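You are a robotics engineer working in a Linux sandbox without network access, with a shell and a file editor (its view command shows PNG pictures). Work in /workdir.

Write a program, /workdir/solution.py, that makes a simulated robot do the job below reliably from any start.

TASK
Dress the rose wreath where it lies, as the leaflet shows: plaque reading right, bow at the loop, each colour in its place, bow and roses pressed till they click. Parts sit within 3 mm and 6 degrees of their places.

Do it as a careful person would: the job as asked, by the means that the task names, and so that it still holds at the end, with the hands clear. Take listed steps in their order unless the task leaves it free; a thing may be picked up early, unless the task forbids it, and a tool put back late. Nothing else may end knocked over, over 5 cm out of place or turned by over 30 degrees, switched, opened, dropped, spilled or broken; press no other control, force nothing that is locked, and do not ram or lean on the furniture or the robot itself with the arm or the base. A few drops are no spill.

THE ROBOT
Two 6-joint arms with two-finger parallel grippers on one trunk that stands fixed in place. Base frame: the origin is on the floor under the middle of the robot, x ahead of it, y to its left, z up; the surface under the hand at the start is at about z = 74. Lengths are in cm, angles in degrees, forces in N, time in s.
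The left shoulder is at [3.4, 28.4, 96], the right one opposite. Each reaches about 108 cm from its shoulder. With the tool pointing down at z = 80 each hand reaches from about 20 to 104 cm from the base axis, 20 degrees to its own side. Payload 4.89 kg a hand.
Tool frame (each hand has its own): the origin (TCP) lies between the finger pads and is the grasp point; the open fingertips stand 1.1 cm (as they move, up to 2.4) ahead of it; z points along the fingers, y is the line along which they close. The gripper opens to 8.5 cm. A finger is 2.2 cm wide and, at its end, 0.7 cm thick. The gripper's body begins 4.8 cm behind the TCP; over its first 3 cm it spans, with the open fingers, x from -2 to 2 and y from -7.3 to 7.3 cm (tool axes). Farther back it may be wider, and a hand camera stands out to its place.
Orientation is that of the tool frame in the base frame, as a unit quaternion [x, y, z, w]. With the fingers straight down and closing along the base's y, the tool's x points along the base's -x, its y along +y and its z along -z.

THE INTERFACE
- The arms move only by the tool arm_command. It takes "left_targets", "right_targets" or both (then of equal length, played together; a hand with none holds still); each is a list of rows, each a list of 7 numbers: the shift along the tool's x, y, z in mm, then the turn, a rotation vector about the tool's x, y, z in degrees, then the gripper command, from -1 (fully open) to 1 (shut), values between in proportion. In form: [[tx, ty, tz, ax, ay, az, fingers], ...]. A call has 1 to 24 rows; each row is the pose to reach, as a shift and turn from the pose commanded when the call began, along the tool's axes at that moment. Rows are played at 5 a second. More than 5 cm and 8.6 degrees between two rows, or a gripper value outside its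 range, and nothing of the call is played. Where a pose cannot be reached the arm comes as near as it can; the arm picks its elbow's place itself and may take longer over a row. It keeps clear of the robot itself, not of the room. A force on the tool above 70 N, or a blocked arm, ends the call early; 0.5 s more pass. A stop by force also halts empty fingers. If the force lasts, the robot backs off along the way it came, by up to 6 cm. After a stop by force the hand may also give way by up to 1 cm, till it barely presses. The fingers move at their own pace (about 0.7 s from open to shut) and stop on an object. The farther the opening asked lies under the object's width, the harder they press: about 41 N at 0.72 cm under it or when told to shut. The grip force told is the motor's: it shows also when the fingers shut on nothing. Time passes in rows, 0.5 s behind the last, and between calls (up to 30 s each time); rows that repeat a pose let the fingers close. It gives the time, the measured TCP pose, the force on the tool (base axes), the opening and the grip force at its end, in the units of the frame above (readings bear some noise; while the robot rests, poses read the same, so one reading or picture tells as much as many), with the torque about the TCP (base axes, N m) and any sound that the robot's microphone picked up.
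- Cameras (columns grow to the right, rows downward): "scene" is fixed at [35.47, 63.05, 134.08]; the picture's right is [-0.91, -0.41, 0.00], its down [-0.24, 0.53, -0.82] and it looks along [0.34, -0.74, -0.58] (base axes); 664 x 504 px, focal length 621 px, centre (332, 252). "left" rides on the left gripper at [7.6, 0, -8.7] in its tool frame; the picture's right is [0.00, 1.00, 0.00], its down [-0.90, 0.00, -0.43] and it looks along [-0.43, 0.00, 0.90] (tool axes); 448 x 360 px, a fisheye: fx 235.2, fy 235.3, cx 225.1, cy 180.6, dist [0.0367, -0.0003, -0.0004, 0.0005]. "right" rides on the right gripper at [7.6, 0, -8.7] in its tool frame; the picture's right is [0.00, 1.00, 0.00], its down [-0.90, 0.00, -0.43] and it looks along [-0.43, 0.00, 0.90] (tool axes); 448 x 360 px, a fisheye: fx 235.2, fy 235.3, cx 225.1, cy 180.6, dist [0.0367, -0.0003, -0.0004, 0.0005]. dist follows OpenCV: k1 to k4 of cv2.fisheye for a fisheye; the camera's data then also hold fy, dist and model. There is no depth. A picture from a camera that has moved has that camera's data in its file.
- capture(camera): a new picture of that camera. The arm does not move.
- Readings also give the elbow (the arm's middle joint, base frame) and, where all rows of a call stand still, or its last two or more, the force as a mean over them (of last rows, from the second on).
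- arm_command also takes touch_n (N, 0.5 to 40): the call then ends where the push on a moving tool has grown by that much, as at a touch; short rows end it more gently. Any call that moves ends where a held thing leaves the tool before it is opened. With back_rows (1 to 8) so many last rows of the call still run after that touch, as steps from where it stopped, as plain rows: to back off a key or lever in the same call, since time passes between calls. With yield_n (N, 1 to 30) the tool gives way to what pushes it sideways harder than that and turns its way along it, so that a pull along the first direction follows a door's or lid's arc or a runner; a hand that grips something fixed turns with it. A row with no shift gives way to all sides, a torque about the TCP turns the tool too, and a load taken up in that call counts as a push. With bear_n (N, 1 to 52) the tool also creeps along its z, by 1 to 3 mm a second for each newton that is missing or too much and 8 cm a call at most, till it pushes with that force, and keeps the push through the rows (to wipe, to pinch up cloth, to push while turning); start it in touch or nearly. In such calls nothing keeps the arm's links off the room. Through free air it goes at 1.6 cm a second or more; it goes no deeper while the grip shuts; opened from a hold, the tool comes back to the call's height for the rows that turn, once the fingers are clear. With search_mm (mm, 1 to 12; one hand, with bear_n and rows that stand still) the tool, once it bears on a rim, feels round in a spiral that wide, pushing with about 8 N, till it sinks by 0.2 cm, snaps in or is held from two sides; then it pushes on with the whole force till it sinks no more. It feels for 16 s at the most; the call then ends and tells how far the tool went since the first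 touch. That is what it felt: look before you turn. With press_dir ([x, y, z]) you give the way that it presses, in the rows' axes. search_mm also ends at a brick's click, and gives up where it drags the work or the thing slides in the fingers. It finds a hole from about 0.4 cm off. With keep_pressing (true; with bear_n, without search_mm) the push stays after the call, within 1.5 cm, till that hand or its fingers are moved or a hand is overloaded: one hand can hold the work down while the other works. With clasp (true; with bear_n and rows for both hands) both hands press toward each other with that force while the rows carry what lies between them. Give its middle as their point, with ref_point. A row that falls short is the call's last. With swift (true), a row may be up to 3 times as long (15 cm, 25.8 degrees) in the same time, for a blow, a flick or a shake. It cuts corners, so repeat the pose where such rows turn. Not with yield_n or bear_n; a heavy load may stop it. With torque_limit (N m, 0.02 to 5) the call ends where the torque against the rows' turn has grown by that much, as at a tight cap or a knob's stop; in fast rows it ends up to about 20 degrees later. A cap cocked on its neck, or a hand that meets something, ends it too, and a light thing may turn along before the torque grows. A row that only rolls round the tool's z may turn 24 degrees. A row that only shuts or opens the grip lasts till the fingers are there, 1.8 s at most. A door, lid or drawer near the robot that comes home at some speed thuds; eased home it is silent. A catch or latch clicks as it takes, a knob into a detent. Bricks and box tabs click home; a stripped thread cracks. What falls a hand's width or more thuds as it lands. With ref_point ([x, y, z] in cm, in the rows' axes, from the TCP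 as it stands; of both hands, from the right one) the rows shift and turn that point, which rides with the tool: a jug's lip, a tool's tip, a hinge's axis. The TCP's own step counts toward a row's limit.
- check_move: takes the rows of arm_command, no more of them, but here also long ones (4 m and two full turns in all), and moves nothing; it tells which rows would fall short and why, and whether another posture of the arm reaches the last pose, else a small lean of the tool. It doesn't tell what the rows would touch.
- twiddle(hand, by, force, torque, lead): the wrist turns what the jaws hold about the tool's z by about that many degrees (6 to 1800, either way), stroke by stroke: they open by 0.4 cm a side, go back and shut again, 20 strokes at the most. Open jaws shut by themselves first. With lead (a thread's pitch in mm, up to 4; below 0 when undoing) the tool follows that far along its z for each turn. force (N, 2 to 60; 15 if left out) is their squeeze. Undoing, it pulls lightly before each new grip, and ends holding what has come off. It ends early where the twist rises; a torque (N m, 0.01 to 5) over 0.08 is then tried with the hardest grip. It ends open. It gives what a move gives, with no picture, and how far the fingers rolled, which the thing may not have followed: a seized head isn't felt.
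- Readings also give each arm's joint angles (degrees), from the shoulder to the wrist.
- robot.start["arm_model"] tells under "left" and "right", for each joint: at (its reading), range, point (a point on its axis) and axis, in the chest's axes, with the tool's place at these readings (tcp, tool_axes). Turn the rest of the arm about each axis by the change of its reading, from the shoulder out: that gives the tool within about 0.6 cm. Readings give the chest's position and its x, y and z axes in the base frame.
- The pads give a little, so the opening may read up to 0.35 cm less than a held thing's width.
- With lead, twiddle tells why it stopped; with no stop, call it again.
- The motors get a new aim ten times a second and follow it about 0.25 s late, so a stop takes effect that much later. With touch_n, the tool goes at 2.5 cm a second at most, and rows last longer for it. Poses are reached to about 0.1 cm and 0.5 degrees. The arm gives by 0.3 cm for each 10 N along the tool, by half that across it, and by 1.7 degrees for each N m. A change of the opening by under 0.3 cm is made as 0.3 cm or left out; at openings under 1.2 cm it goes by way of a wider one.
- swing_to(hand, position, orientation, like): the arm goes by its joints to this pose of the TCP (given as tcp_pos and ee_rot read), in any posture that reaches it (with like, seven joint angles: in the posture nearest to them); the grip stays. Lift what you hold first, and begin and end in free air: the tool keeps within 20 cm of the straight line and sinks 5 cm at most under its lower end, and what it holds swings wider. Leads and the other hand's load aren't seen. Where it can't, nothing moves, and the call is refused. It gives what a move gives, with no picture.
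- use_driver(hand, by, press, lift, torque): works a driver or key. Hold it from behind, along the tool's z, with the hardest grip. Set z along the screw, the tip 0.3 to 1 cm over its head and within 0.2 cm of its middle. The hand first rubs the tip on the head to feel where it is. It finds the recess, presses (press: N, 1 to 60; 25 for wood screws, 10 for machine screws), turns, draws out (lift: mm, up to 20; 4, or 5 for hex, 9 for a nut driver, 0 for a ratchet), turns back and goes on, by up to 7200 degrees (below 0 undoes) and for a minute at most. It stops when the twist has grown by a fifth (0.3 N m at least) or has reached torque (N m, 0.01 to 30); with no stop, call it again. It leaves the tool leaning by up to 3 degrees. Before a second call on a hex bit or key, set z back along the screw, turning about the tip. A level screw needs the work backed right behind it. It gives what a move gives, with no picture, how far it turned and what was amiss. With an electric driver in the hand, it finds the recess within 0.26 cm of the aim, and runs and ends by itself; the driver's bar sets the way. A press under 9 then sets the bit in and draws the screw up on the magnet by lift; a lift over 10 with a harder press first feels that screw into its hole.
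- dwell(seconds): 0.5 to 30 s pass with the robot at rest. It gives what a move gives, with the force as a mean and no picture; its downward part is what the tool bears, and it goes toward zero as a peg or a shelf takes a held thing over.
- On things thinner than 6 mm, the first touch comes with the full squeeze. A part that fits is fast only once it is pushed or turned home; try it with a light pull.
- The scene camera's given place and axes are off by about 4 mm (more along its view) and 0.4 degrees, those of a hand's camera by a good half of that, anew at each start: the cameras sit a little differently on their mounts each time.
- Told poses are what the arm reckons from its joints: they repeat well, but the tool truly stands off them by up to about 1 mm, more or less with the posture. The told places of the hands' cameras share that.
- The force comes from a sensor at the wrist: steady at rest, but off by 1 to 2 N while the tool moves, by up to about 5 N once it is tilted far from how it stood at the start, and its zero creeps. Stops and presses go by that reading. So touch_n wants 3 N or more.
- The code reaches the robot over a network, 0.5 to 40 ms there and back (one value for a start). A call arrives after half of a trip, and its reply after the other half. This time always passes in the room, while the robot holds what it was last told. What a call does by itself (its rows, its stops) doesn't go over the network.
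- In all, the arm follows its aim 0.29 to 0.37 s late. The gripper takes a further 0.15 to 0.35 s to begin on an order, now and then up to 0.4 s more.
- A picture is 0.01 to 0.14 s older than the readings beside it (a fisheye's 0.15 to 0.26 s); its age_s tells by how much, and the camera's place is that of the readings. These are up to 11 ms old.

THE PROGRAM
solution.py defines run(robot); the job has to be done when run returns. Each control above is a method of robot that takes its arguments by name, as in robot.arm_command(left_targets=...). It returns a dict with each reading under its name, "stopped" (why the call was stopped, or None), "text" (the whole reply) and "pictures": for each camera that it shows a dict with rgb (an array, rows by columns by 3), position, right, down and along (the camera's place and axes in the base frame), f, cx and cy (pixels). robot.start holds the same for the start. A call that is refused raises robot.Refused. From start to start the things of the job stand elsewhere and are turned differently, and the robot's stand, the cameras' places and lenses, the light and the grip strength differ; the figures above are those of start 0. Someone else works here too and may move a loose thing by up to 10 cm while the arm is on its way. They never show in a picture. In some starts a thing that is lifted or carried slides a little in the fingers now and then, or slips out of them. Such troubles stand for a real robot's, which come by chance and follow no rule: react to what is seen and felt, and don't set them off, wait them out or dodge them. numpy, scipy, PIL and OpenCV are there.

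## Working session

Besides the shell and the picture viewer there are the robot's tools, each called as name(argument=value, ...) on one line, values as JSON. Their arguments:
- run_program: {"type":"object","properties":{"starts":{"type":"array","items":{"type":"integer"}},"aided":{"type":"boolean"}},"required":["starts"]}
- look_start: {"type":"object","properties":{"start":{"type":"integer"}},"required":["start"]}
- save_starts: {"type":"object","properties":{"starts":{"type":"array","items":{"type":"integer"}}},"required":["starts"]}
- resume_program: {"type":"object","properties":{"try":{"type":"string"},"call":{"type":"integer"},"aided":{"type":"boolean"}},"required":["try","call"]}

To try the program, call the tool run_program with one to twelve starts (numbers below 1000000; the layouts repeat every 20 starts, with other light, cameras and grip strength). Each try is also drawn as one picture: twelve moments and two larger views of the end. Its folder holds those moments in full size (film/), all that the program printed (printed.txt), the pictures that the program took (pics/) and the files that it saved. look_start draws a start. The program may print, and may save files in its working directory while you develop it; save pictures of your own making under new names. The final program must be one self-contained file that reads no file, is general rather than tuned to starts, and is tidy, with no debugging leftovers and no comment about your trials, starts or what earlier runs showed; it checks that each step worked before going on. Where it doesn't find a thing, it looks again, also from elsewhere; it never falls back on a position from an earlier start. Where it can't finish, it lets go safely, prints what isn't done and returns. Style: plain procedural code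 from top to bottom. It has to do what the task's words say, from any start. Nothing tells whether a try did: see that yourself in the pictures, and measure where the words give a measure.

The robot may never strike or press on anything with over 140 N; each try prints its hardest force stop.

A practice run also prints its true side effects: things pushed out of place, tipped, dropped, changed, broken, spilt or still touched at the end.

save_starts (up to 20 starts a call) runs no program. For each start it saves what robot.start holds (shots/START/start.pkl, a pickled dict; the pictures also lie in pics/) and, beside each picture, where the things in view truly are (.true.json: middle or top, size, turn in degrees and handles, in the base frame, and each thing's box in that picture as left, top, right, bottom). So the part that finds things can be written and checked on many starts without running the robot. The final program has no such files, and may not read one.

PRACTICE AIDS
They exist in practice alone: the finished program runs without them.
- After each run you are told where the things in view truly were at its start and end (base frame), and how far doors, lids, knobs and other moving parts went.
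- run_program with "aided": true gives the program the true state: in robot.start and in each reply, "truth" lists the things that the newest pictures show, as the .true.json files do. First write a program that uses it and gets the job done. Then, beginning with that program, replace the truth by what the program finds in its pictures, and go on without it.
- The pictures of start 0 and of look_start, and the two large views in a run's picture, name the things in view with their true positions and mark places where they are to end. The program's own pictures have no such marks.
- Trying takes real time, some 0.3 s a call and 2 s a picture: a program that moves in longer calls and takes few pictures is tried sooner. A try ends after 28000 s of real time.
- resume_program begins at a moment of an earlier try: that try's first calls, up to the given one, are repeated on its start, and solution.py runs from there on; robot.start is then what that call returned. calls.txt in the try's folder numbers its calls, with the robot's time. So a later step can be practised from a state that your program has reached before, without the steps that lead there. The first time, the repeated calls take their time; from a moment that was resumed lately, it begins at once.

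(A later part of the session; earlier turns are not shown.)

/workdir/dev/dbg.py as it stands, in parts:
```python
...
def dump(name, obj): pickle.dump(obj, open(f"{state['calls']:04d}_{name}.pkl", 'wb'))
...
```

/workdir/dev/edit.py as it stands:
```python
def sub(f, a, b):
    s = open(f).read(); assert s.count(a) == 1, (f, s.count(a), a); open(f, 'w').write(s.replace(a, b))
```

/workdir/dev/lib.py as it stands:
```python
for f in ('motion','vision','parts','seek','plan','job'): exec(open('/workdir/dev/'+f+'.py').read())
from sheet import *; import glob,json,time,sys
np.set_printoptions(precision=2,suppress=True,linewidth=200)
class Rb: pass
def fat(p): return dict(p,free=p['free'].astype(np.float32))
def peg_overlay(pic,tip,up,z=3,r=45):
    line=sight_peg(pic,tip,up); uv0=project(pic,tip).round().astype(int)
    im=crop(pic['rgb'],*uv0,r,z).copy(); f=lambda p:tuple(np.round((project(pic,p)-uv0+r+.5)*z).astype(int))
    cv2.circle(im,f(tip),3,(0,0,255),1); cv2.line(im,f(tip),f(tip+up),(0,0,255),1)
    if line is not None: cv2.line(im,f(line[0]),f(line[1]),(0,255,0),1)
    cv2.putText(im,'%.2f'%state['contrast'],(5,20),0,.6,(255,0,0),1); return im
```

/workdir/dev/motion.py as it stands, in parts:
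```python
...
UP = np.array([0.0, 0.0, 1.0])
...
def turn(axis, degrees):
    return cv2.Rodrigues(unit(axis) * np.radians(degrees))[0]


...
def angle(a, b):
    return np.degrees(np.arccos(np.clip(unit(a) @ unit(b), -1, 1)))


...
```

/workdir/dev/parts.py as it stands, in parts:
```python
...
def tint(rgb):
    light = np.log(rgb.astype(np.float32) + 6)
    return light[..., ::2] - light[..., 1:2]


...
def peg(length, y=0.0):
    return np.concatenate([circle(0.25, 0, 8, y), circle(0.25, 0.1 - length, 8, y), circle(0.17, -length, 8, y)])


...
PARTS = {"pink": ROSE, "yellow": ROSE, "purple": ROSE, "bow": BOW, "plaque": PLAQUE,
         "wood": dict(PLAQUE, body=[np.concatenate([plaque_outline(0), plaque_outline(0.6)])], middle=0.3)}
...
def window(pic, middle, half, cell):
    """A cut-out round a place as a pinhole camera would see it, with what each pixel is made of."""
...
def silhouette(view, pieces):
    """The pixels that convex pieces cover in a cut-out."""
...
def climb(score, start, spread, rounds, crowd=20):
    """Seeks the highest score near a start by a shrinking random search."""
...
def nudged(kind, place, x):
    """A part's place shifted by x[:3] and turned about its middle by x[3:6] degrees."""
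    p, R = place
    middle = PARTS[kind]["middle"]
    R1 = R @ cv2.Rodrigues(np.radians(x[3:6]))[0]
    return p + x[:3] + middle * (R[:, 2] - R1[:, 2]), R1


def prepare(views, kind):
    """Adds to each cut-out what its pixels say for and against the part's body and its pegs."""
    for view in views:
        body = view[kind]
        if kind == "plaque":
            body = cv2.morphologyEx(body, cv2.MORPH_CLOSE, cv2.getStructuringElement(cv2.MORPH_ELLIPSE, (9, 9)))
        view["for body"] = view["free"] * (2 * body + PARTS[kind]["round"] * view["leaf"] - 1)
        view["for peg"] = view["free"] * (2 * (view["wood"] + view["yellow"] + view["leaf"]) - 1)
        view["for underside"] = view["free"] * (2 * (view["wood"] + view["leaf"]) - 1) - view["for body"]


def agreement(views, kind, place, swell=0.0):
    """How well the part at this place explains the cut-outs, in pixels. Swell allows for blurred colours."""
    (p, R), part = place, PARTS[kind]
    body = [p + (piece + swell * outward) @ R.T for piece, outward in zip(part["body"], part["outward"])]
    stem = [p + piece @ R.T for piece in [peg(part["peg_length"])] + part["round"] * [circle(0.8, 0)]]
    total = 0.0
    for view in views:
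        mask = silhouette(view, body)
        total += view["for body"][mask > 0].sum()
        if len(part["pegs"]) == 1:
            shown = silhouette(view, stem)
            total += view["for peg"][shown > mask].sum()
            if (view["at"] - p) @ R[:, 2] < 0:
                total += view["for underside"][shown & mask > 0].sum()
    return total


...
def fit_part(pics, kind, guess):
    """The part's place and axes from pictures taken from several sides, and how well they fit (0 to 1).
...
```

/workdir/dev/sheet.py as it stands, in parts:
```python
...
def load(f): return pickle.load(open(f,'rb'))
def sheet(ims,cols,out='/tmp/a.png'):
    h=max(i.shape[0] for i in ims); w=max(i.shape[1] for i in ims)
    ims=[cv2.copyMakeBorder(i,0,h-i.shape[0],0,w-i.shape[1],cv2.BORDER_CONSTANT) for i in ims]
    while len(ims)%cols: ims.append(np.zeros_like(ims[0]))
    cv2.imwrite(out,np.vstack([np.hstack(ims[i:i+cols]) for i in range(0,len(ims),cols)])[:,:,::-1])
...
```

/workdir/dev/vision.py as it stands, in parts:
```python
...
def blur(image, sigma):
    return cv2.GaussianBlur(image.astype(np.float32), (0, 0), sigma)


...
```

```bash
cd /workdir; cut -c1-170 runs/016_start6/log.txt | sed -n '230,400p' | grep -v "held NONE\|parts \[" | tail -n 95
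```

```text
2680s/1917/#999 FAKE DROP purple [-21.   -1.2   8. ]
2681s/1918/#1000 insert TROUBLE a hand did not get to its goal (fake drop)
2681s/1918/#1000 dress TROUBLE a hand did not get to its goal (fake drop)
2704s/1937/#1013 fit purple [34.36 -6.68 75.28] err [-0.04 -0.08 -0.12] tilt 180/180 q 0.84
2704s/1937/#1013 plan right 8 True NONE
2704s/1937/#1013 plan right None RELAY c5.3 w0.5 lean 45+135 bite 0.30 shift -0.7
2715s/1948/#1017 took 0.6 35.4 cmd 0.0
2729s/1960/#1023 laid down
2729s/1960/#1023 == done [0, 1, 4, 2, 3, 7, 5, 9]
2743s/1972/#1031 fit purple [ 36.45 -11.57  75.03] err [-0.05 -0.07  0.03] tilt 48/51 q 0.84
2743s/1972/#1031 plan right 8 direct c1.1 w3.3 lean 28+20 bite 0.60 shift 0.0
2755s/1988/#1038 took 3.25 5.2 cmd 3.0
2779s/2004/#1046 held [-0.08 -0.01 -0.01  1.79  4.14 -0.   -0.03 -0.    0.  ] res 0.9 [35.61 -0.96 82.14] err [0.01 0.04 0.04] tilt 47/46
2787s/2010/#1048 FAKE DROP purple [-10.5  -4.5   8.3]
2788s/2012/#1049 insert TROUBLE a hand did not get to its goal (fake drop)
2788s/2012/#1049 dress TROUBLE a hand did not get to its goal (fake drop)
2811s/2030/#1062 fit purple [51.25 -6.97 75.83] err [-0.05 -0.07  0.03] tilt 45/50 q 0.87
2812s/2030/#1062 plan right 8 True NONE
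2816s/2030/#1062 plan right None RELAY c4.8 w3.3 lean 18+26 bite 0.36 shift -0.5
2830s/2049/#1069 took 3.55 0.0 cmd 2.7
2830s/2050/#1070 STOPPED stopped in row 1 (right hand): the held thing left the tool; the commanded pose is now the measured one
2830s/2050/#1070 dress TROUBLE a hand did not get to its goal (stopped in row 1 (right hand): the held thing left the tool; the commanded pose is now the measured one)
2850s/2070/#1085 fit purple [51.24 -6.95 75.84] err [ 0.04 -0.05  0.04] tilt 46/50 q 0.87
2851s/2070/#1085 plan right 8 True NONE
2856s/2070/#1085 plan right None RELAY c5.1 w3.3 lean 21+25 bite 0.36 shift 0.0
2871s/2094/#1093 took 3.65 0.0 cmd 2.7
2872s/2095/#1094 STOPPED stopped in row 1 (right hand): the held thing left the tool; the commanded pose is now the measured one
2872s/2095/#1094 dress TROUBLE a hand did not get to its goal (stopped in row 1 (right hand): the held thing left the tool; the commanded pose is now the measured one)
2893s/2118/#1109 fit purple [51.22 -6.96 75.84] err [ 0.02 -0.06  0.04] tilt 49/51 q 0.88
2894s/2118/#1109 plan right 8 True NONE
2900s/2118/#1109 plan right None False NONE
2916s/2138/#1116 fit purple [51.31 -6.92 75.95] err [ 0.11 -0.02  0.15] tilt 47/51 q 0.86
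2918s/2138/#1116 plan left 8 True NONE
2923s/2138/#1116 plan left None RELAY c5.3 w3.3 lean 22+25 bite 0.36 shift 0.0
2938s/2158/#1123 took 3.6 0.9 cmd 2.7
2939s/2159/#1124 STOPPED stopped in row 1 (left hand): the held thing left the tool; the commanded pose is now the measured one
2939s/2159/#1124 dress TROUBLE a hand did not get to its goal (stopped in row 1 (left hand): the held thing left the tool; the commanded pose is now the measured one)
2958s/2179/#1139 fit purple [51.16 -6.87 75.85] err [-0.04 -0.07  0.05] tilt 46/51 q 0.87
2960s/2179/#1139 plan right 8 True NONE
2965s/2179/#1139 plan right None RELAY c5.6 w3.3 lean 21+25 bite 0.36 shift 0.0
2980s/2205/#1147 take TROUBLE the fingers closed on nothing
2980s/2205/#1147 dress TROUBLE the fingers closed on nothing
3000s/2228/#1162 fit purple [50.95 -6.64 75.86] err [-0.05 -0.04  0.06] tilt 49/51 q 0.88
3001s/2228/#1162 plan right 8 True NONE
3006s/2228/#1162 plan right None RELAY c6.2 w3.3 lean 18+30 bite 0.36 shift 0.5
3017s/2249/#1169 took 3.05 0.0 cmd 2.7
3018s/2249/#1170 STOPPED stopped in row 1 (right hand): the held thing left the tool; the commanded pose is now the measured one
3018s/2249/#1170 dress TROUBLE a hand did not get to its goal (stopped in row 1 (right hand): the held thing left the tool; the commanded pose is now the measured one)
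3038s/2274/#1186 fit purple [51.12 -6.67 75.83] err [ 0.02 -0.07  0.03] tilt 49/51 q 0.89
3039s/2274/#1186 plan right 8 True NONE
3045s/2274/#1186 plan right None False NONE
3058s/2294/#1193 fit purple [51.2  -6.64 75.93] err [ 0.1  -0.04  0.13] tilt 47/51 q 0.85
3060s/2294/#1193 plan left 8 True NONE
3066s/2294/#1193 plan left None RELAY c5.6 w3.3 lean 20+30 bite 0.36 shift -0.5
3081s/2315/#1200 took 2.85 2.7 cmd 2.7
3083s/2316/#1201 STOPPED stopped in row 3 (left hand): the held thing left the tool; the commanded pose is now the measured one
3083s/2316/#1201 dress TROUBLE a hand did not get to its goal (stopped in row 3 (left hand): the held thing left the tool; the commanded pose is now the measured one)
3102s/2334/#1214 fit purple [50.85 -6.55 75.87] err [-0.05 -0.05  0.07] tilt 46/51 q 0.86
3105s/2334/#1214 plan right 8 True NONE
3110s/2334/#1214 plan right None RELAY c5.3 w3.3 lean 19+30 bite 0.36 shift -0.5
3128s/2355/#1221 took 2.88 3.6 cmd 2.7
3130s/2356/#1222 STOPPED stopped in row 3 (right hand): the held thing left the tool; the commanded pose is now the measured one
3130s/2356/#1222 dress TROUBLE a hand did not get to its goal (stopped in row 3 (right hand): the held thing left the tool; the commanded pose is now the measured one)
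3151s/2374/#1235 fit purple [50.93 -6.48 75.84] err [ 0.03 -0.08  0.04] tilt 47/51 q 0.86
3154s/2374/#1235 plan right 8 True NONE
3160s/2374/#1235 plan right None RELAY c5.9 w3.3 lean 20+30 bite 0.36 shift 0.5
3181s/2401/#1243 took 2.88 6.7 cmd 2.7
3182s/2402/#1244 STOPPED stopped in row 3 (right hand): the held thing left the tool; the commanded pose is now the measured one
3182s/2402/#1244 dress TROUBLE a hand did not get to its goal (stopped in row 3 (right hand): the held thing left the tool; the commanded pose is now the measured one)
3205s/2424/#1258 fit purple [51.03 -6.19 75.8 ] err [ 0.03 -0.09 -0.  ] tilt 46/51 q 0.87
3207s/2424/#1258 plan right 8 True NONE
3213s/2424/#1258 plan right None RELAY c6.2 w3.3 lean 19+30 bite 0.36 shift -0.5
3232s/2447/#1265 took 2.85 2.6 cmd 2.7
3234s/2448/#1266 STOPPED stopped in row 3 (right hand): the held thing left the tool; the commanded pose is now the measured one
3234s/2448/#1266 dress TROUBLE a hand did not get to its goal (stopped in row 3 (right hand): the held thing left the tool; the commanded pose is now the measured one)
3257s/2466/#1279 fit purple [49.56 -5.81 75.83] err [-0.04 -0.11  0.03] tilt 52/51 q 0.93
3258s/2466/#1279 plan right 8 direct c2.4 w3.3 lean 32+20 bite 0.60 shift -0.0
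3258s/2466/#1279 plan right None RELAY c1.3 w3.3 lean 3+50 bite 1.16 shift -0.5
3268s/2478/#1285 took 3.27 8.4 cmd 3.0
3279s/2489/#1291 laid down
3279s/2489/#1291 == done [0, 1, 4, 2, 3, 7, 5, 9]
3289s/2497/#1297 fit purple [ 36.96 -11.14  75.02] err [-0.04 -0.14  0.02] tilt 52/51 q 0.87
3289s/2497/#1297 plan right 8 direct c1.3 w3.3 lean 27+25 bite 0.60 shift 0.0
3300s/2512/#1303 took 3.25 8.0 cmd 3.0
3323s/2527/#1311 held [-0.11  0.    0.03  1.95 -1.78 -0.    0.01  0.   -0.  ] res 0.3 [36.12 -0.58 82.36] err [0.02 0.02 0.06] tilt 28/27
3332s/2533/#1314 ring_now [0.05 0.19 0.   0.08]
3340s/2538/#1316 feel 0.17 [ 0.03 -0.03]
3344s/2540/#1317 heard snap
3347s/2541/#1318 pressed 8 z 78.79 3.27 9.3
3351s/2544/#1321 == done [0, 1, 4, 2, 3, 7, 5, 9, 8]
3363s/2552/#1327 fit bow [67.28 -1.43 76.4 ] err [-0.02 -0.03 -0.  ] tilt 0/0 yaw -89/-90.0 q 0.93
3363s/2552/#1327 LOOKED OVER [0, 1, 4, 2, 3, 7, 5, 9, 8]
3380s/2567/#1334 fit yellow [37.03  9.29 74.15] err [ 0.03 -0.01 -1.25] tilt 0/180 q 0.82
3380s/2567/#1334 plan left 6 direct c0.3 w3.3 lean 0+0 bite 0.45 shift 0.0
3395s/2581/#1340 took 3.33 11.9 cmd 3.0
```

```bash
cd /workdir; cat dev/t16.py dev/sheet.py dev/t25.py; for s in 3 4 7 8 9 10 11; do echo "== $s"; grep -h "^[^ ]* fit " runs/016_start$s/log.txt | awk '{print}' | python3 -c "
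import sys,re
for l in sys.stdin:
    m=re.search(r'err \[(.*?)\] tilt (\d+)/(\S+)',l)
    if not m: continue
    e=[abs(float(x)) for x in m.group(1).split()]
    if max(e)>0.45 or abs(float(m.group(2))-float(m.group(3)))>15: print(l.strip()[:150])
"; done
```

```text
exec(open('lib.py').read())
ims=[]
for f in ('0309','0332','0353','0472','0495','0518','0543'):
    x=load(f'../runs/009_start0/{f}_part.pkl'); kind=x['kind']; p,R=x['place']
    for pic in x['pics']:
        v=window(fat(pic),p+R[:,2]*.5,3,0.025); im=v['rgb'].copy()
        cs,_=cv2.findContours(silhouette(v,[p+q@R.T for q in PARTS[kind]['body']+[peg(1)]]),cv2.RETR_EXTERNAL,cv2.CHAIN_APPROX_NONE); cv2.drawContours(im,cs,-1,(0,255,0),1)
        cv2.putText(im,f,(5,20),0,.6,(255,0,0),1); ims.append(im)
sheet(ims,6)
import cv2,numpy as np,pickle
def load(f): return pickle.load(open(f,'rb'))
def sheet(ims,cols,out='/tmp/a.png'):
    h=max(i.shape[0] for i in ims); w=max(i.shape[1] for i in ims)
    ims=[cv2.copyMakeBorder(i,0,h-i.shape[0],0,w-i.shape[1],cv2.BORDER_CONSTANT) for i in ims]
    while len(ims)%cols: ims.append(np.zeros_like(ims[0]))
    cv2.imwrite(out,np.vstack([np.hstack(ims[i:i+cols]) for i in range(0,len(ims),cols)])[:,:,::-1])
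def crop(im,u,v,r,z):
    im=cv2.copyMakeBorder(im,300,300,300,300,cv2.BORDER_CONSTANT); u=int(np.clip(u,-100,600))+300; v=int(np.clip(v,-100,500))+300
    return cv2.resize(im[v-r:v+r,u-r:u+r],None,fx=z,fy=z,interpolation=cv2.INTER_CUBIC)
# plans for awkward places
exec(open('lib.py').read())
rb=Rb(); rb.start=load('../shots/13/start.pkl'); begin(rb); C=np.array([70.9,8.5,76.2])
state.update(ring={h:np.r_[C,0] for h in HANDS},done=[0,1,2,3,4,5,6])
def show(name,kind,place):
    o=[]
    for slot in (7 if PARTS[kind]['round'] else 1 if kind=='bow' else 0,None):
        t=time.time(); c,g=plan_grasp('left',kind,place,slot)
        if g: grip,(p,R),held=g; gc=held[0]+held[1]@np.array(grip['point']); o.append(f"c{c:.1f} w{grip['width']} l{angle(R[:,2],-UP):.0f}+{angle(held[1][:,2],-UP):.0f} b{tip_ahead(grip['width'])-gc[2]:.2f} s{gc[0]:.1f} ({time.time()-t:.0f}s)")
        else: o.append(f'NONE ({time.time()-t:.0f}s)')
    print(name,o,flush=True)
for x in (-3.5,3.5):
  for az in (0,45,90,180):
    R=turn(UP,az)@turn([0,1,0],51); show(f'opening {x} az{az}','yellow',(C+[x,0,-.05]-.95*R[:,2],R))
  R=turn([0,1,0],180); show(f'opening {x} upside','yellow',(C+[x,0,.4],R))
show('table upside','yellow',(C+[-22,0,-.4],turn([0,1,0],180)))
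show('wood','wood',(C+[-22,0,-1.6],turn([0,1,0],180)))
== 3
== 4
1367s/893/#482 fit yellow [72.99  4.04 74.86] err [ 0.09  0.04 -1.34] tilt 0/180 q 0.87
1463s/956/#512 fit yellow [36.94  9.24 74.11] err [ 0.04 -0.06 -2.29] tilt 0/180 q 0.86
1552s/1023/#543 fit yellow [36.79  8.91 74.04] err [ 0.09  0.01 -1.36] tilt 0/180 q 0.84
== 7
425s/311/#163 fit pink [62.4  10.13 76.76] err [ 0.1  -0.27  0.16] tilt 84/105 q 0.91
== 8
== 9
803s/522/#290 fit yellow [61.48 -8.06 76.24] err [-0.12  0.24  0.44] tilt 68/51 q 0.82
== 10
== 11
```

```bash
cd /workdir/dev; cat > t26.py <<'E'
exec(open('lib.py').read())
ims=[]
for f in sys.argv[1:]:
    x=load(f'../runs/{f}_part.pkl'); kind=x['kind']; p,R=x['place']
    for pic in x['pics']:
        v=window(fat(pic),p+R[:,2]*.5,3.2 if PARTS[kind]['round'] else 6,0.025 if PARTS[kind]['round'] else 0.047); im=v['rgb'].copy()
        cs,_=cv2.findContours(silhouette(v,[p+q@R.T for q in PARTS[kind]['body']+[peg(1)]]),cv2.RETR_EXTERNAL,cv2.CHAIN_APPROX_NONE); cv2.drawContours(im,cs,-1,(0,255,0),1)
        cv2.putText(im,f[9:],(5,20),0,.6,(255,0,0),1); ims.append(im)
sheet(ims,6)
E
grep -n "fit bow" ../runs/016_start8/log.txt | tail -3 | cut -c1-150; ls ../runs/016_start8/*part.pkl | tail -3
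```

```text
405:3313s/2445/#1480 fit bow [69.5   3.03 76.83] err [0.   0.03 0.13] tilt 46/46 yaw -53/-54.0 q 0.85
410:3363s/2480/#1505 fit bow [69.56  2.99 76.81] err [ 0.06 -0.01  0.11] tilt 44/46 yaw -54/-54.0 q 0.85
413:3381s/2494/#1512 fit bow [69.46  3.04 76.84] err [-0.04  0.04  0.14] tilt 45/46 yaw -53/-54.0 q 0.85
../runs/016_start8/1480_part.pkl
../runs/016_start8/1505_part.pkl
../runs/016_start8/1512_part.pkl
```

```bash
cd /workdir/dev; python3 t26.py 016_start6/0383 016_start6/0413 016_start4/0482 016_start6/1062 016_start6/1013 016_start8/1480 016_start7/0163 016_start9/0290
```

```text
(no output)
```

View /tmp/a.png

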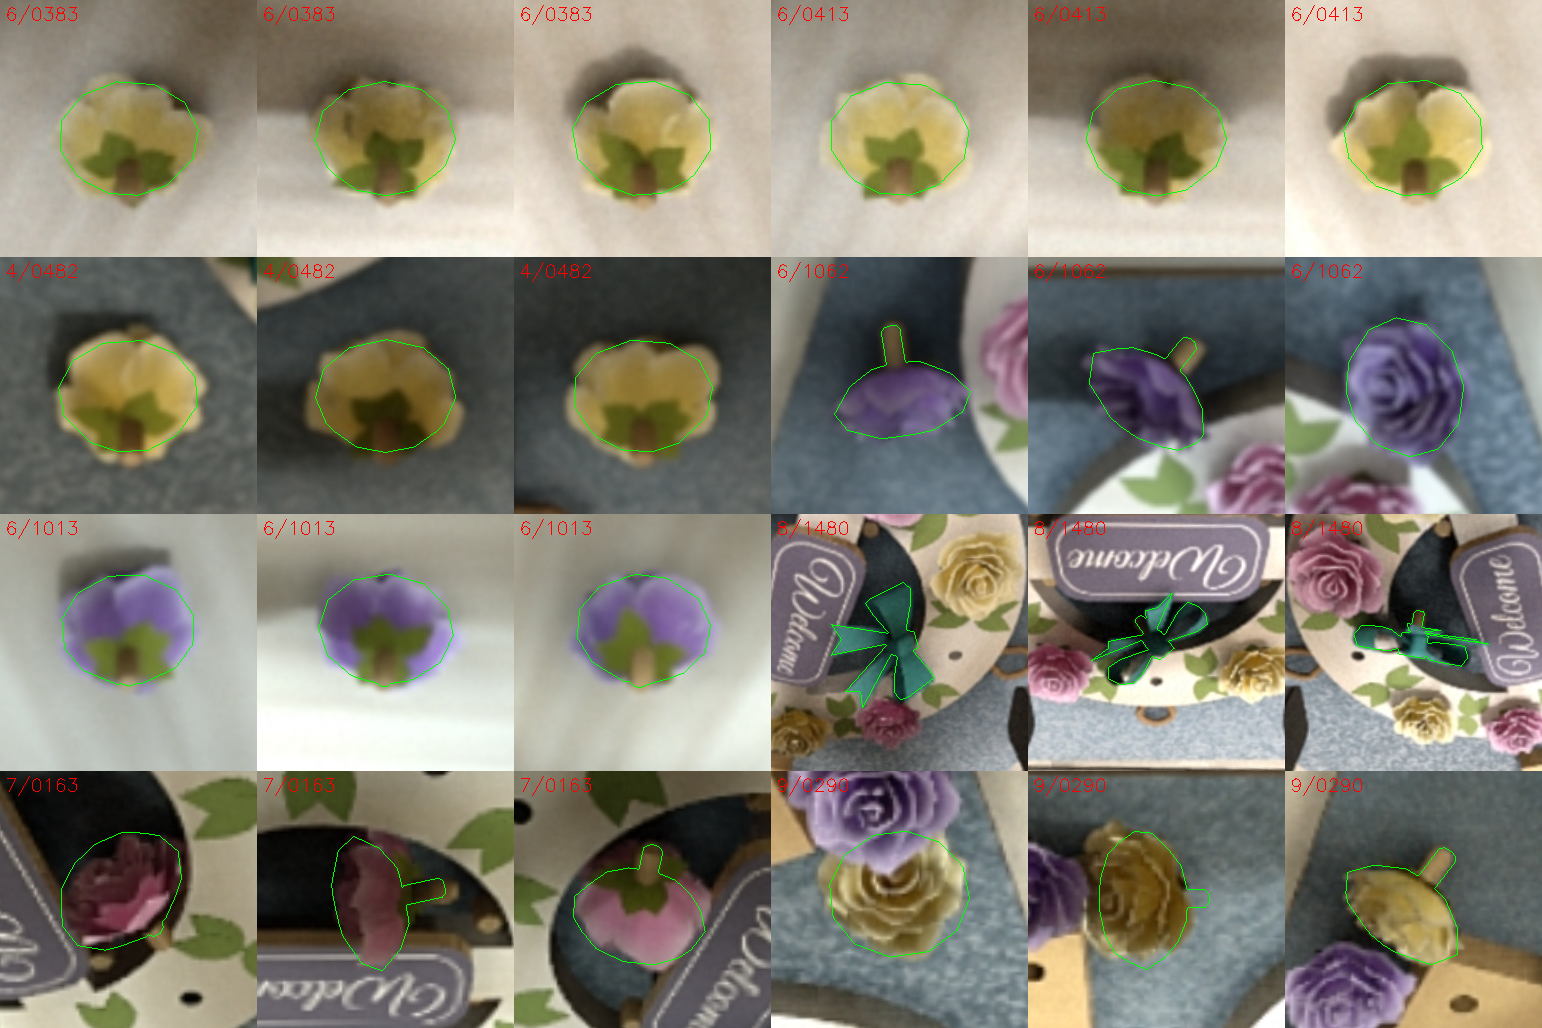

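```bash
cd /workdir/dev; cat > t27.py <<'E'
exec(open('lib.py').read())
ims=[]
for f in sys.argv[1:]:
    x=load(f'../runs/{f}_part.pkl'); kind=x['kind']; p,R=x['place']; pics=[fat(q) for q in x['pics']]
    mid=p+R[:,2]*.9
    views=[window(q,mid,3.05,.06) for q in pics]; prepare(views,kind)
    out=[]
    for S in (np.eye(3),turn([0,1,0],180)):
        pl=(mid-S[:,2]*.9,S)
        s,xx=climb(lambda x: agreement(views,kind,nudged(kind,pl,x)),np.zeros(6),[.2,.2,.2,0,0,0],15)
        out.append((round(s),xx[:3]))
    print(f,out)
    for v in views[:2]:
        ims.append(cv2.resize(v['rgb'],None,fx=2.4,fy=2.4)); ims.append(cv2.resize((255*np.dstack([v[kind],v['leaf'],v['wood']])).astype(np.uint8),None,fx=2.4,fy=2.4))
sheet(ims,6)
E
python3 t27.py 016_start6/0383 016_start6/0413 016_start4/0482 016_start6/0288 016_start6/0316 016_start6/1013
```

```text
016_start6/0383 [(4254, array([0.02, 0.04, 0.06])), (3968, array([-0.03,  0.07,  0.3 ]))]
016_start6/0413 [(4065, array([ 0.  , -0.02,  0.02])), (3934, array([-0.01, -0.04,  0.21]))]
016_start4/0482 [(4772, array([-0.01, -0.01,  0.05])), (3810, array([ 0.02, -0.01,  0.26]))]
016_start6/0288 [(4705, array([0.  , 0.03, 0.01])), (2529, array([-0. ,  0. ,  0.2]))]
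016_start6/0316 [(4660, array([-0.04, -0.02,  0.01])), (2300, array([-0.01, -0.05,  0.24]))]
016_start6/1013 [(1565, array([ 0.07,  0.  , -0.21])), (2654, array([ 0.01, -0.01, -0.  ]))]
```

View /tmp/a.png

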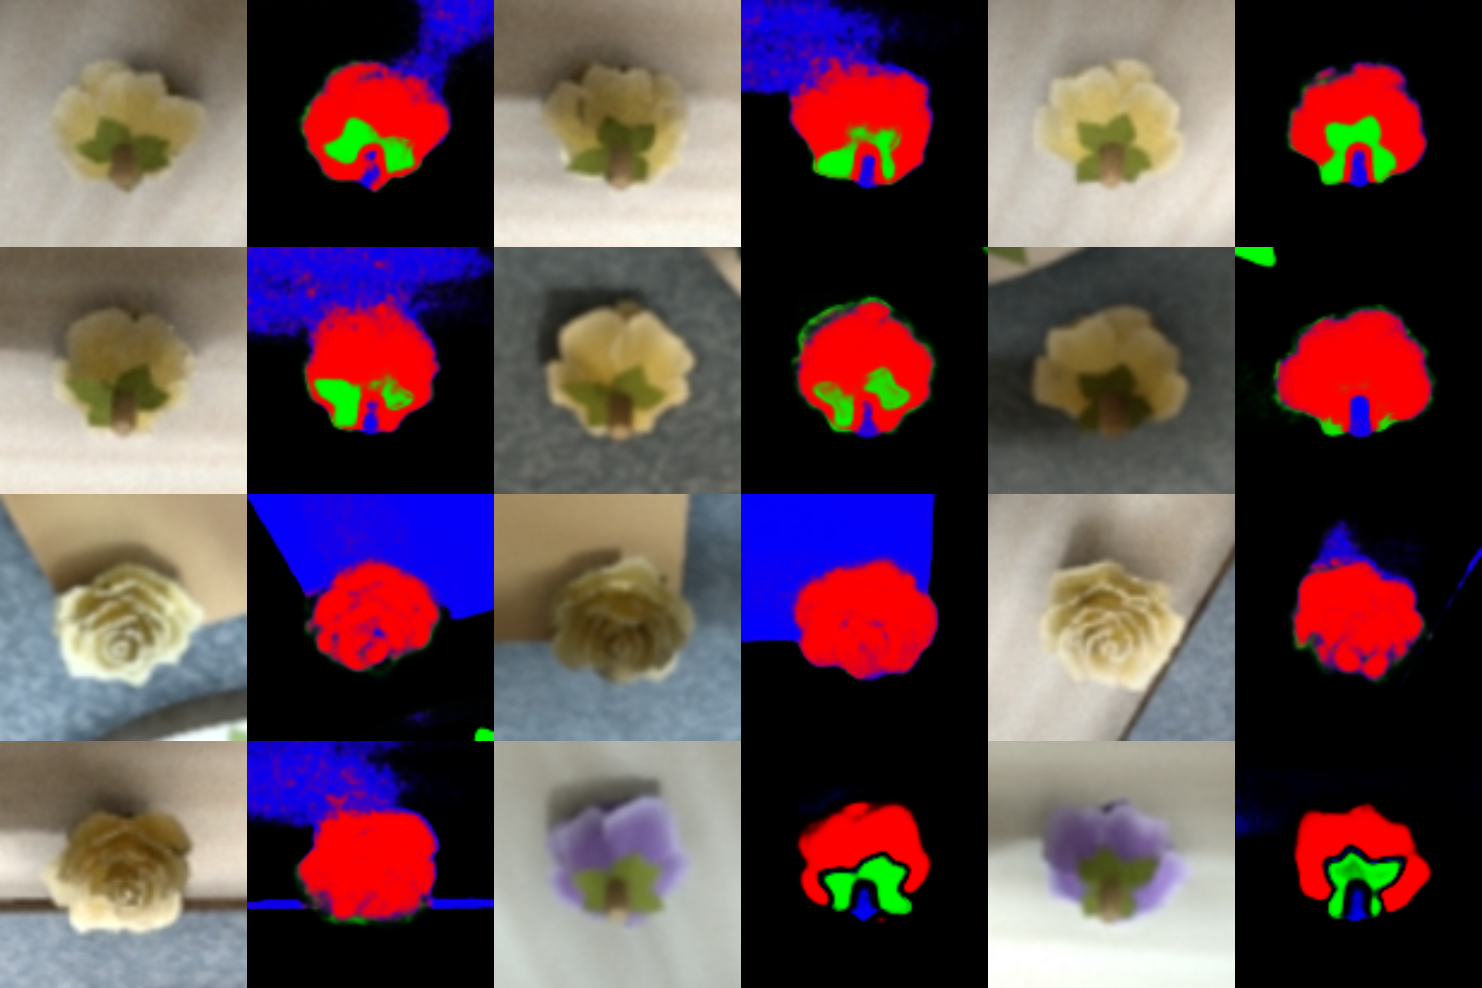

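```bash
cd /workdir/dev; nproc; ls ../runs/*/*_part.pkl | wc -l; cat > t28.py <<'E'
# regression of fit_part over saved views
exec(open('lib.py').read())
import multiprocessing as mp, os
cv2.setNumThreads(1)
def centre(kind, place): return place[0] + place[1] @ {'bow': [-1.1, 0, .12], 'plaque': [0, 0, -.1], 'wood': [0, 0, -.1]}.get(kind, [0, 0, .4])
def one(f):
    x=load(f); t=x.get('truth'); kind=x['kind']
    if not t or not PARTS[kind]['round']: return None
    if np.linalg.norm((np.array(t['centre'])-x['guess'])[:2])>3 or t['centre'][2]>79: return None
    key=(f.split('/')[2],kind,tuple(np.round(np.array(t['centre'])[:2]/1.5)),round(t['tilt']/10))
    return key,f,t['tilt'],kind
def fit(f):
    x=load(f); t=x['truth']; kind=x['kind']
    import inspect as I
    extra=[74.0] if len(I.signature(fit_part).parameters)>3 else []
    if extra and NOFLOOR: extra=[60]
    pl,q=fit_part([fat(p) for p in x['pics']],kind,x['guess'],*extra)
    return f,kind,centre(kind,pl)-t['centre'],angle(pl[1][:,2],UP),t['tilt'],q
NOFLOOR='nofloor' in sys.argv
if __name__=='__main__':
    with mp.Pool(os.cpu_count()) as P:
        if not os.path.exists('/tmp/roselist.pkl') or 'relist' in sys.argv:
            L={}
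            for r in P.map(one,sorted(glob.glob('../runs/*/*_part.pkl'))):
                if r: L.setdefault(r[0],r[1:])
            pickle.dump(list(L.values()),open('/tmp/roselist.pkl','wb'))
        L=load('/tmp/roselist.pkl'); up=[f for f,t,k in L if t<5]; ot=[f for f,t,k in L if t>=5]
        res=P.map(fit,up[::3]+ot,1)
    for name,sel in (('upright',lambda t:t<5),('tilted',lambda t:5<=t<150),('upside',lambda t:t>=150)):
        for col in ('pink','yellow','purple'):
            r=[x for x in res if sel(x[4]) and x[1]==col]
            if r: print(name,col,len(r),'rms',np.sqrt(np.mean([x[2]**2 for x in r],0)),'tilt rms %.1f'%np.sqrt(np.mean([(x[3]-x[4])**2 for x in r])),'qmin %.2f'%min(x[5] for x in r))
    for x in res:
        if abs(x[3]-x[4])>12 or np.abs(x[2]).max()>.45: print(x[0][8:],x[1],x[2],'%.0f/%.0f q%.2f'%x[3:])
E
time python3 t28.py
```

```text
2
435
upright pink 19 rms [0.05 0.06 0.11] tilt rms 0.0 qmin 0.97
upright yellow 16 rms [0.07 0.09 0.17] tilt rms 0.0 qmin 0.86
upright purple 9 rms [0.05 0.07 0.06] tilt rms 0.0 qmin 0.91
tilted pink 26 rms [0.11 0.09 0.09] tilt rms 5.1 qmin 0.90
tilted yellow 25 rms [0.08 0.09 0.15] tilt rms 4.5 qmin 0.82
tilted purple 22 rms [0.06 0.08 0.05] tilt rms 4.1 qmin 0.65
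upside pink 3 rms [0.09 0.08 0.1 ] tilt rms 0.0 qmin 0.97
upside yellow 12 rms [0.12 0.05 1.39] tilt rms 180.0 qmin 0.80
upside purple 6 rms [0.08 0.05 0.09] tilt rms 0.0 qmin 0.82
016_start4/0482_part.pkl yellow [ 0.09  0.04 -1.34] 0/180 q0.87
016_start4/0512_part.pkl yellow [ 0.04 -0.06 -2.29] 0/180 q0.86
016_start4/0543_part.pkl yellow [ 0.09  0.01 -1.36] 0/180 q0.84
016_start6/0383_part.pkl yellow [ 0.12 -0.1  -1.34] 0/180 q0.84
016_start6/0413_part.pkl yellow [ 0.12 -0.04 -1.25] 0/180 q0.84
016_start6/0444_part.pkl yellow [ 0.14 -0.09 -1.23] 0/180 q0.81
016_start6/0504_part.pkl yellow [ 0.16 -0.   -1.25] 0/180 q0.81
016_start6/0595_part.pkl yellow [ 0.18 -0.03 -1.28] 0/180 q0.82
016_start6/0625_part.pkl yellow [ 0.11 -0.03 -1.26] 0/180 q0.82
016_start6/0653_part.pkl yellow [ 0.08 -0.05 -1.27] 0/180 q0.84
016_start6/0717_part.pkl yellow [ 0.05  0.02 -1.25] 0/180 q0.80
016_start6/0745_part.pkl yellow [ 0.16 -0.01 -1.23] 0/180 q0.81
016_start7/0163_part.pkl pink [ 0.1  -0.27  0.16] 84/105 q0.91
016_start9/0290_part.pkl yellow [-0.12  0.24  0.44] 68/51 q0.82
real	0m32.304s
user	0m59.964s
sys	0m1.129s
```

```bash
cd /workdir/dev; cp parts.py parts_v2.py; cp plan.py plan_v2.py; cp job.py job_v2.py; cat > /tmp/e.py <<'E'
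from edit import sub
sub('parts.py','''        body = view[kind]
        if kind == "plaque":
            body = cv2.morphologyEx(body, cv2.MORPH_CLOSE, cv2.getStructuringElement(cv2.MORPH_ELLIPSE, (9, 9)))
        view["for body"] = view["free"] * (2 * body + PARTS[kind]["round"] * view["leaf"] - 1)
        view["for peg"] = view["free"] * (2 * (view["wood"] + view["yellow"] + view["leaf"]) - 1)
        view["for underside"] = view["free"] * (2 * (view["wood"] + view["leaf"]) - 1) - view["for body"]
''','''        body, stem = view[kind], view["wood"] + view["leaf"]
        if kind == "plaque":
            body = cv2.morphologyEx(body, cv2.MORPH_CLOSE, cv2.getStructuringElement(cv2.MORPH_ELLIPSE, (9, 9)))
        calyx = view["leaf"] + (body * greener(view["rgb"], body > 0.5) if kind == "yellow" and body.max() > 0.5 else 0)
        stem = view["wood"] + calyx
        view["for body"] = view["free"] * (2 * body + PARTS[kind]["round"] * (2 * view["leaf"] - calyx) - 1)
        view["for peg"] = view["free"] * (2 * (view["wood"] + view["yellow"] + view["leaf"]) - 1)
        view["for underside"] = view["free"] * (2 * stem + YY * view["yellow"] * (1 - calyx) - 1) - view["for body"]
''')
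sub('parts.py','''def prepare(views, kind):''','''import os; YY=float(os.environ.get('YY',1))
def greener(rgb, petals):
    """How plainly each pixel is both greener and darker than the petals."""
    red, grey = tint(blur(rgb, 1))[..., 0], rgb.mean(2)
    return np.clip((np.median(red[petals]) - red) / 0.04 - 0.7, 0, 1) * (grey < np.median(grey[petals]))


def prepare(views, kind):''')
E
cat edit.py; PYTHONPATH=. python3 /tmp/e.py; python3 t27.py 016_start6/0383 016_start6/0413 016_start4/0482 016_start6/0288 016_start6/0316 016_start6/1013; python3 t28.py
```

```text
def sub(f, a, b):
    s = open(f).read(); assert s.count(a) == 1, (f, s.count(a), a); open(f, 'w').write(s.replace(a, b))
016_start6/0383 [(3975, array([-0.01,  0.04,  0.07])), (4631, array([-0.02,  0.04,  0.21]))]
016_start6/0413 [(3847, array([ 0.  , -0.01,  0.03])), (4586, array([-0.  , -0.02,  0.17]))]
016_start4/0482 [(4403, array([-0.  , -0.02,  0.04])), (4786, array([-0.02, -0.01,  0.28]))]
016_start6/0288 [(4695, array([ 0.01,  0.02, -0.02])), (3721, array([0.01, 0.02, 0.17]))]
016_start6/0316 [(4649, array([-0.03, -0.  ,  0.01])), (3563, array([-0.03, -0.02,  0.2 ]))]
016_start6/1013 [(1565, array([ 0.07,  0.  , -0.21])), (3031, array([ 0.01, -0.01,  0.  ]))]
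upright pink 19 rms [0.05 0.06 0.11] tilt rms 0.0 qmin 0.97
upright yellow 16 rms [0.08 0.07 0.16] tilt rms 0.0 qmin 0.86
upright purple 9 rms [0.05 0.07 0.06] tilt rms 0.0 qmin 0.91
tilted pink 26 rms [0.11 0.08 0.09] tilt rms 2.9 qmin 0.90
tilted yellow 25 rms [0.09 0.14 0.17] tilt rms 10.8 qmin 0.79
tilted purple 22 rms [0.06 0.07 0.05] tilt rms 3.8 qmin 0.67
upside pink 3 rms [0.09 0.08 0.11] tilt rms 0.0 qmin 0.97
upside yellow 12 rms [0.1  0.04 0.33] tilt rms 0.0 qmin 0.95
upside purple 6 rms [0.08 0.05 0.08] tilt rms 0.0 qmin 0.82
016_start4/0512_part.pkl yellow [ 0.04 -0.08 -1.11] 180/180 q0.98
016_start9/0290_part.pkl yellow [-0.32 -0.59  0.62] 103/51 q0.79
```

```bash
cd /workdir/dev; cat > /tmp/e.py <<'E'
from edit import sub
sub('parts.py','''        body, stem = view[kind], view["wood"] + view["leaf"]
''','''        body = view[kind]
        view["free"] = view["free"] * (1 - sum(view[other] for other in ("pink", "purple", "bow") if other != kind))
''')
E
PYTHONPATH=. python3 /tmp/e.py; python3 t28.py; YY=0.5 python3 t28.py | grep -v "pink\|purple";  python3 t27.py 016_start9/0290 016_start7/0163
```

```text
upright pink 19 rms [0.05 0.06 0.12] tilt rms 0.0 qmin 0.98
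upright yellow 16 rms [0.08 0.07 0.16] tilt rms 0.0 qmin 0.86
upright purple 9 rms [0.05 0.08 0.06] tilt rms 0.0 qmin 0.93
tilted pink 26 rms [0.11 0.08 0.09] tilt rms 3.0 qmin 0.90
tilted yellow 25 rms [0.09 0.17 0.16] tilt rms 12.7 qmin 0.85
tilted purple 22 rms [0.06 0.07 0.05] tilt rms 3.5 qmin 0.74
upside pink 3 rms [0.08 0.06 0.1 ] tilt rms 0.0 qmin 0.97
upside yellow 12 rms [0.1  0.04 0.33] tilt rms 0.0 qmin 0.95
upside purple 6 rms [0.07 0.05 0.09] tilt rms 0.0 qmin 0.85
016_start4/0512_part.pkl yellow [ 0.04 -0.08 -1.11] 180/180 q0.98
016_start9/0290_part.pkl yellow [-0.3  -0.76  0.51] 113/51 q0.85
upright yellow 16 rms [0.08 0.07 0.16] tilt rms 0.0 qmin 0.86
tilted yellow 25 rms [0.1  0.16 0.16] tilt rms 12.3 qmin 0.84
upside yellow 12 rms [0.1  0.04 0.85] tilt rms 90.0 qmin 0.82
016_start4/0482_part.pkl yellow [ 0.11  0.04 -1.33] 0/180 q0.84
016_start4/0512_part.pkl yellow [ 0.04 -0.06 -2.28] 0/180 q0.82
016_start4/0543_part.pkl yellow [ 0.07  0.01 -1.3 ] 0/180 q0.82
016_start9/0290_part.pkl yellow [-0.32 -0.73  0.53] 110/51 q0.84
016_start9/0290 [(2094, array([ 0.06, -0.3 , -0.04])), (1688, array([-0.05, -0.58,  0.04]))]
016_start7/0163 [(2524, array([ 0.2 , -0.14, -0.23])), (383, array([-0.09,  0.76, -0.1 ]))]
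```

View /tmp/a.png

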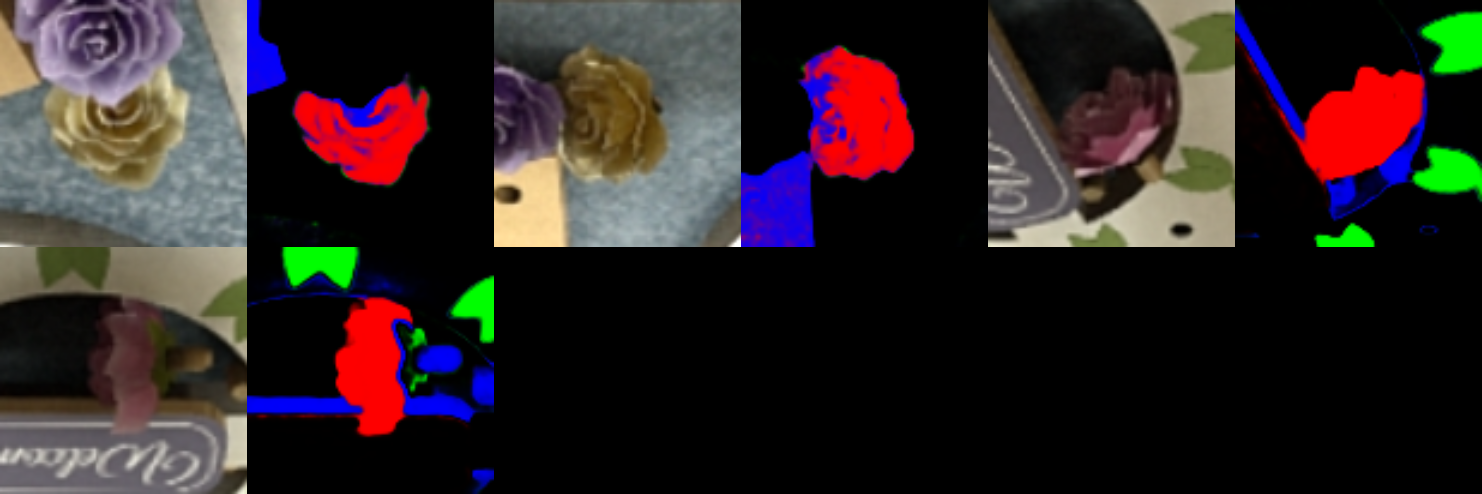

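```bash
cd /workdir/dev; cat > /tmp/e.py <<'E'
from edit import sub
s=open('parts.py').read()
a=s.index("import os; YY"); b=s.index("def agreement(")
s=s[:a]+'''def disc(width):
    return cv2.getStructuringElement(cv2.MORPH_ELLIPSE, (width, width))


def greener(rgb, petals):
    """How plainly each pixel is both greener and darker than the petals."""
    red, grey = tint(blur(rgb, 1))[..., 0], rgb.mean(2)
    return np.clip((np.median(red[petals]) - red) / 0.04 - 0.7, 0, 1) * (grey < np.median(grey[petals]))


def prepare(views, kind):
    """Adds to each cut-out what its pixels say for and against the part's body, its peg and its underside.
    Other parts may hide it, and broad wood may lie behind its peg, so these say nothing."""
    for view in views:
        body, wood, leaf = view[kind], view["wood"], view["leaf"]
        view["free"] = free = view["free"] * (1 - sum(view[other] for other in ("pink", "purple", "bow") if other != kind))
        broad = cv2.morphologyEx(blur(wood, 1.5), cv2.MORPH_OPEN, disc(17))
        calyx, unsure = leaf, PARTS[kind]["round"] * leaf
        if kind == "plaque":
            body = cv2.morphologyEx(body, cv2.MORPH_CLOSE, disc(9))
        if kind == "yellow" and body.max() > 0.5:
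            calyx = leaf + body * greener(view["rgb"], body > 0.5)
            unsure = 2 * leaf - calyx + WW * (wood - broad)
        view["for body"] = free * (2 * body + unsure - 1)
        view["for peg"] = free * (2 * (wood + view["yellow"] + leaf) - broad - 1)
        view["for underside"] = free * (2 * (wood + calyx) + view["yellow"] * (1 - calyx) - broad - 1) - view["for body"]


import os; WW=float(os.environ.get('WW',1))
'''+s[b:]
open('parts.py','w').write(s)
E
PYTHONPATH=. python3 /tmp/e.py; python3 t28.py; WW=0 python3 t28.py | grep -v "pink\|purple"
```

```text
upright pink 19 rms [0.06 0.06 0.11] tilt rms 0.0 qmin 0.98
upright yellow 16 rms [0.07 0.08 0.17] tilt rms 0.0 qmin 0.90
upright purple 9 rms [0.05 0.08 0.06] tilt rms 0.0 qmin 0.92
tilted pink 26 rms [0.11 0.08 0.09] tilt rms 2.7 qmin 0.90
tilted yellow 25 rms [0.07 0.08 0.12] tilt rms 3.7 qmin 0.82
tilted purple 22 rms [0.06 0.07 0.05] tilt rms 3.6 qmin 0.74
upside pink 3 rms [0.09 0.08 0.11] tilt rms 0.0 qmin 0.97
upside yellow 12 rms [0.11 0.05 0.66] tilt rms 73.5 qmin 0.84
upside purple 6 rms [0.07 0.05 0.1 ] tilt rms 0.0 qmin 0.85
016_start4/0482_part.pkl yellow [ 0.1   0.03 -1.35] 0/180 q0.86
016_start4/0512_part.pkl yellow [ 0.05 -0.05 -1.15] 180/180 q0.97
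016_start4/0543_part.pkl yellow [ 0.1  -0.01 -1.4 ] 0/180 q0.84
upright yellow 16 rms [0.07 0.08 0.16] tilt rms 0.0 qmin 0.85
tilted yellow 25 rms [0.09 0.17 0.16] tilt rms 12.6 qmin 0.86
upside yellow 12 rms [0.1  0.05 0.33] tilt rms 0.0 qmin 0.95
016_start4/0512_part.pkl yellow [ 0.04 -0.08 -1.11] 180/180 q0.98
016_start9/0290_part.pkl yellow [-0.3  -0.78  0.51] 112/51 q0.86
```

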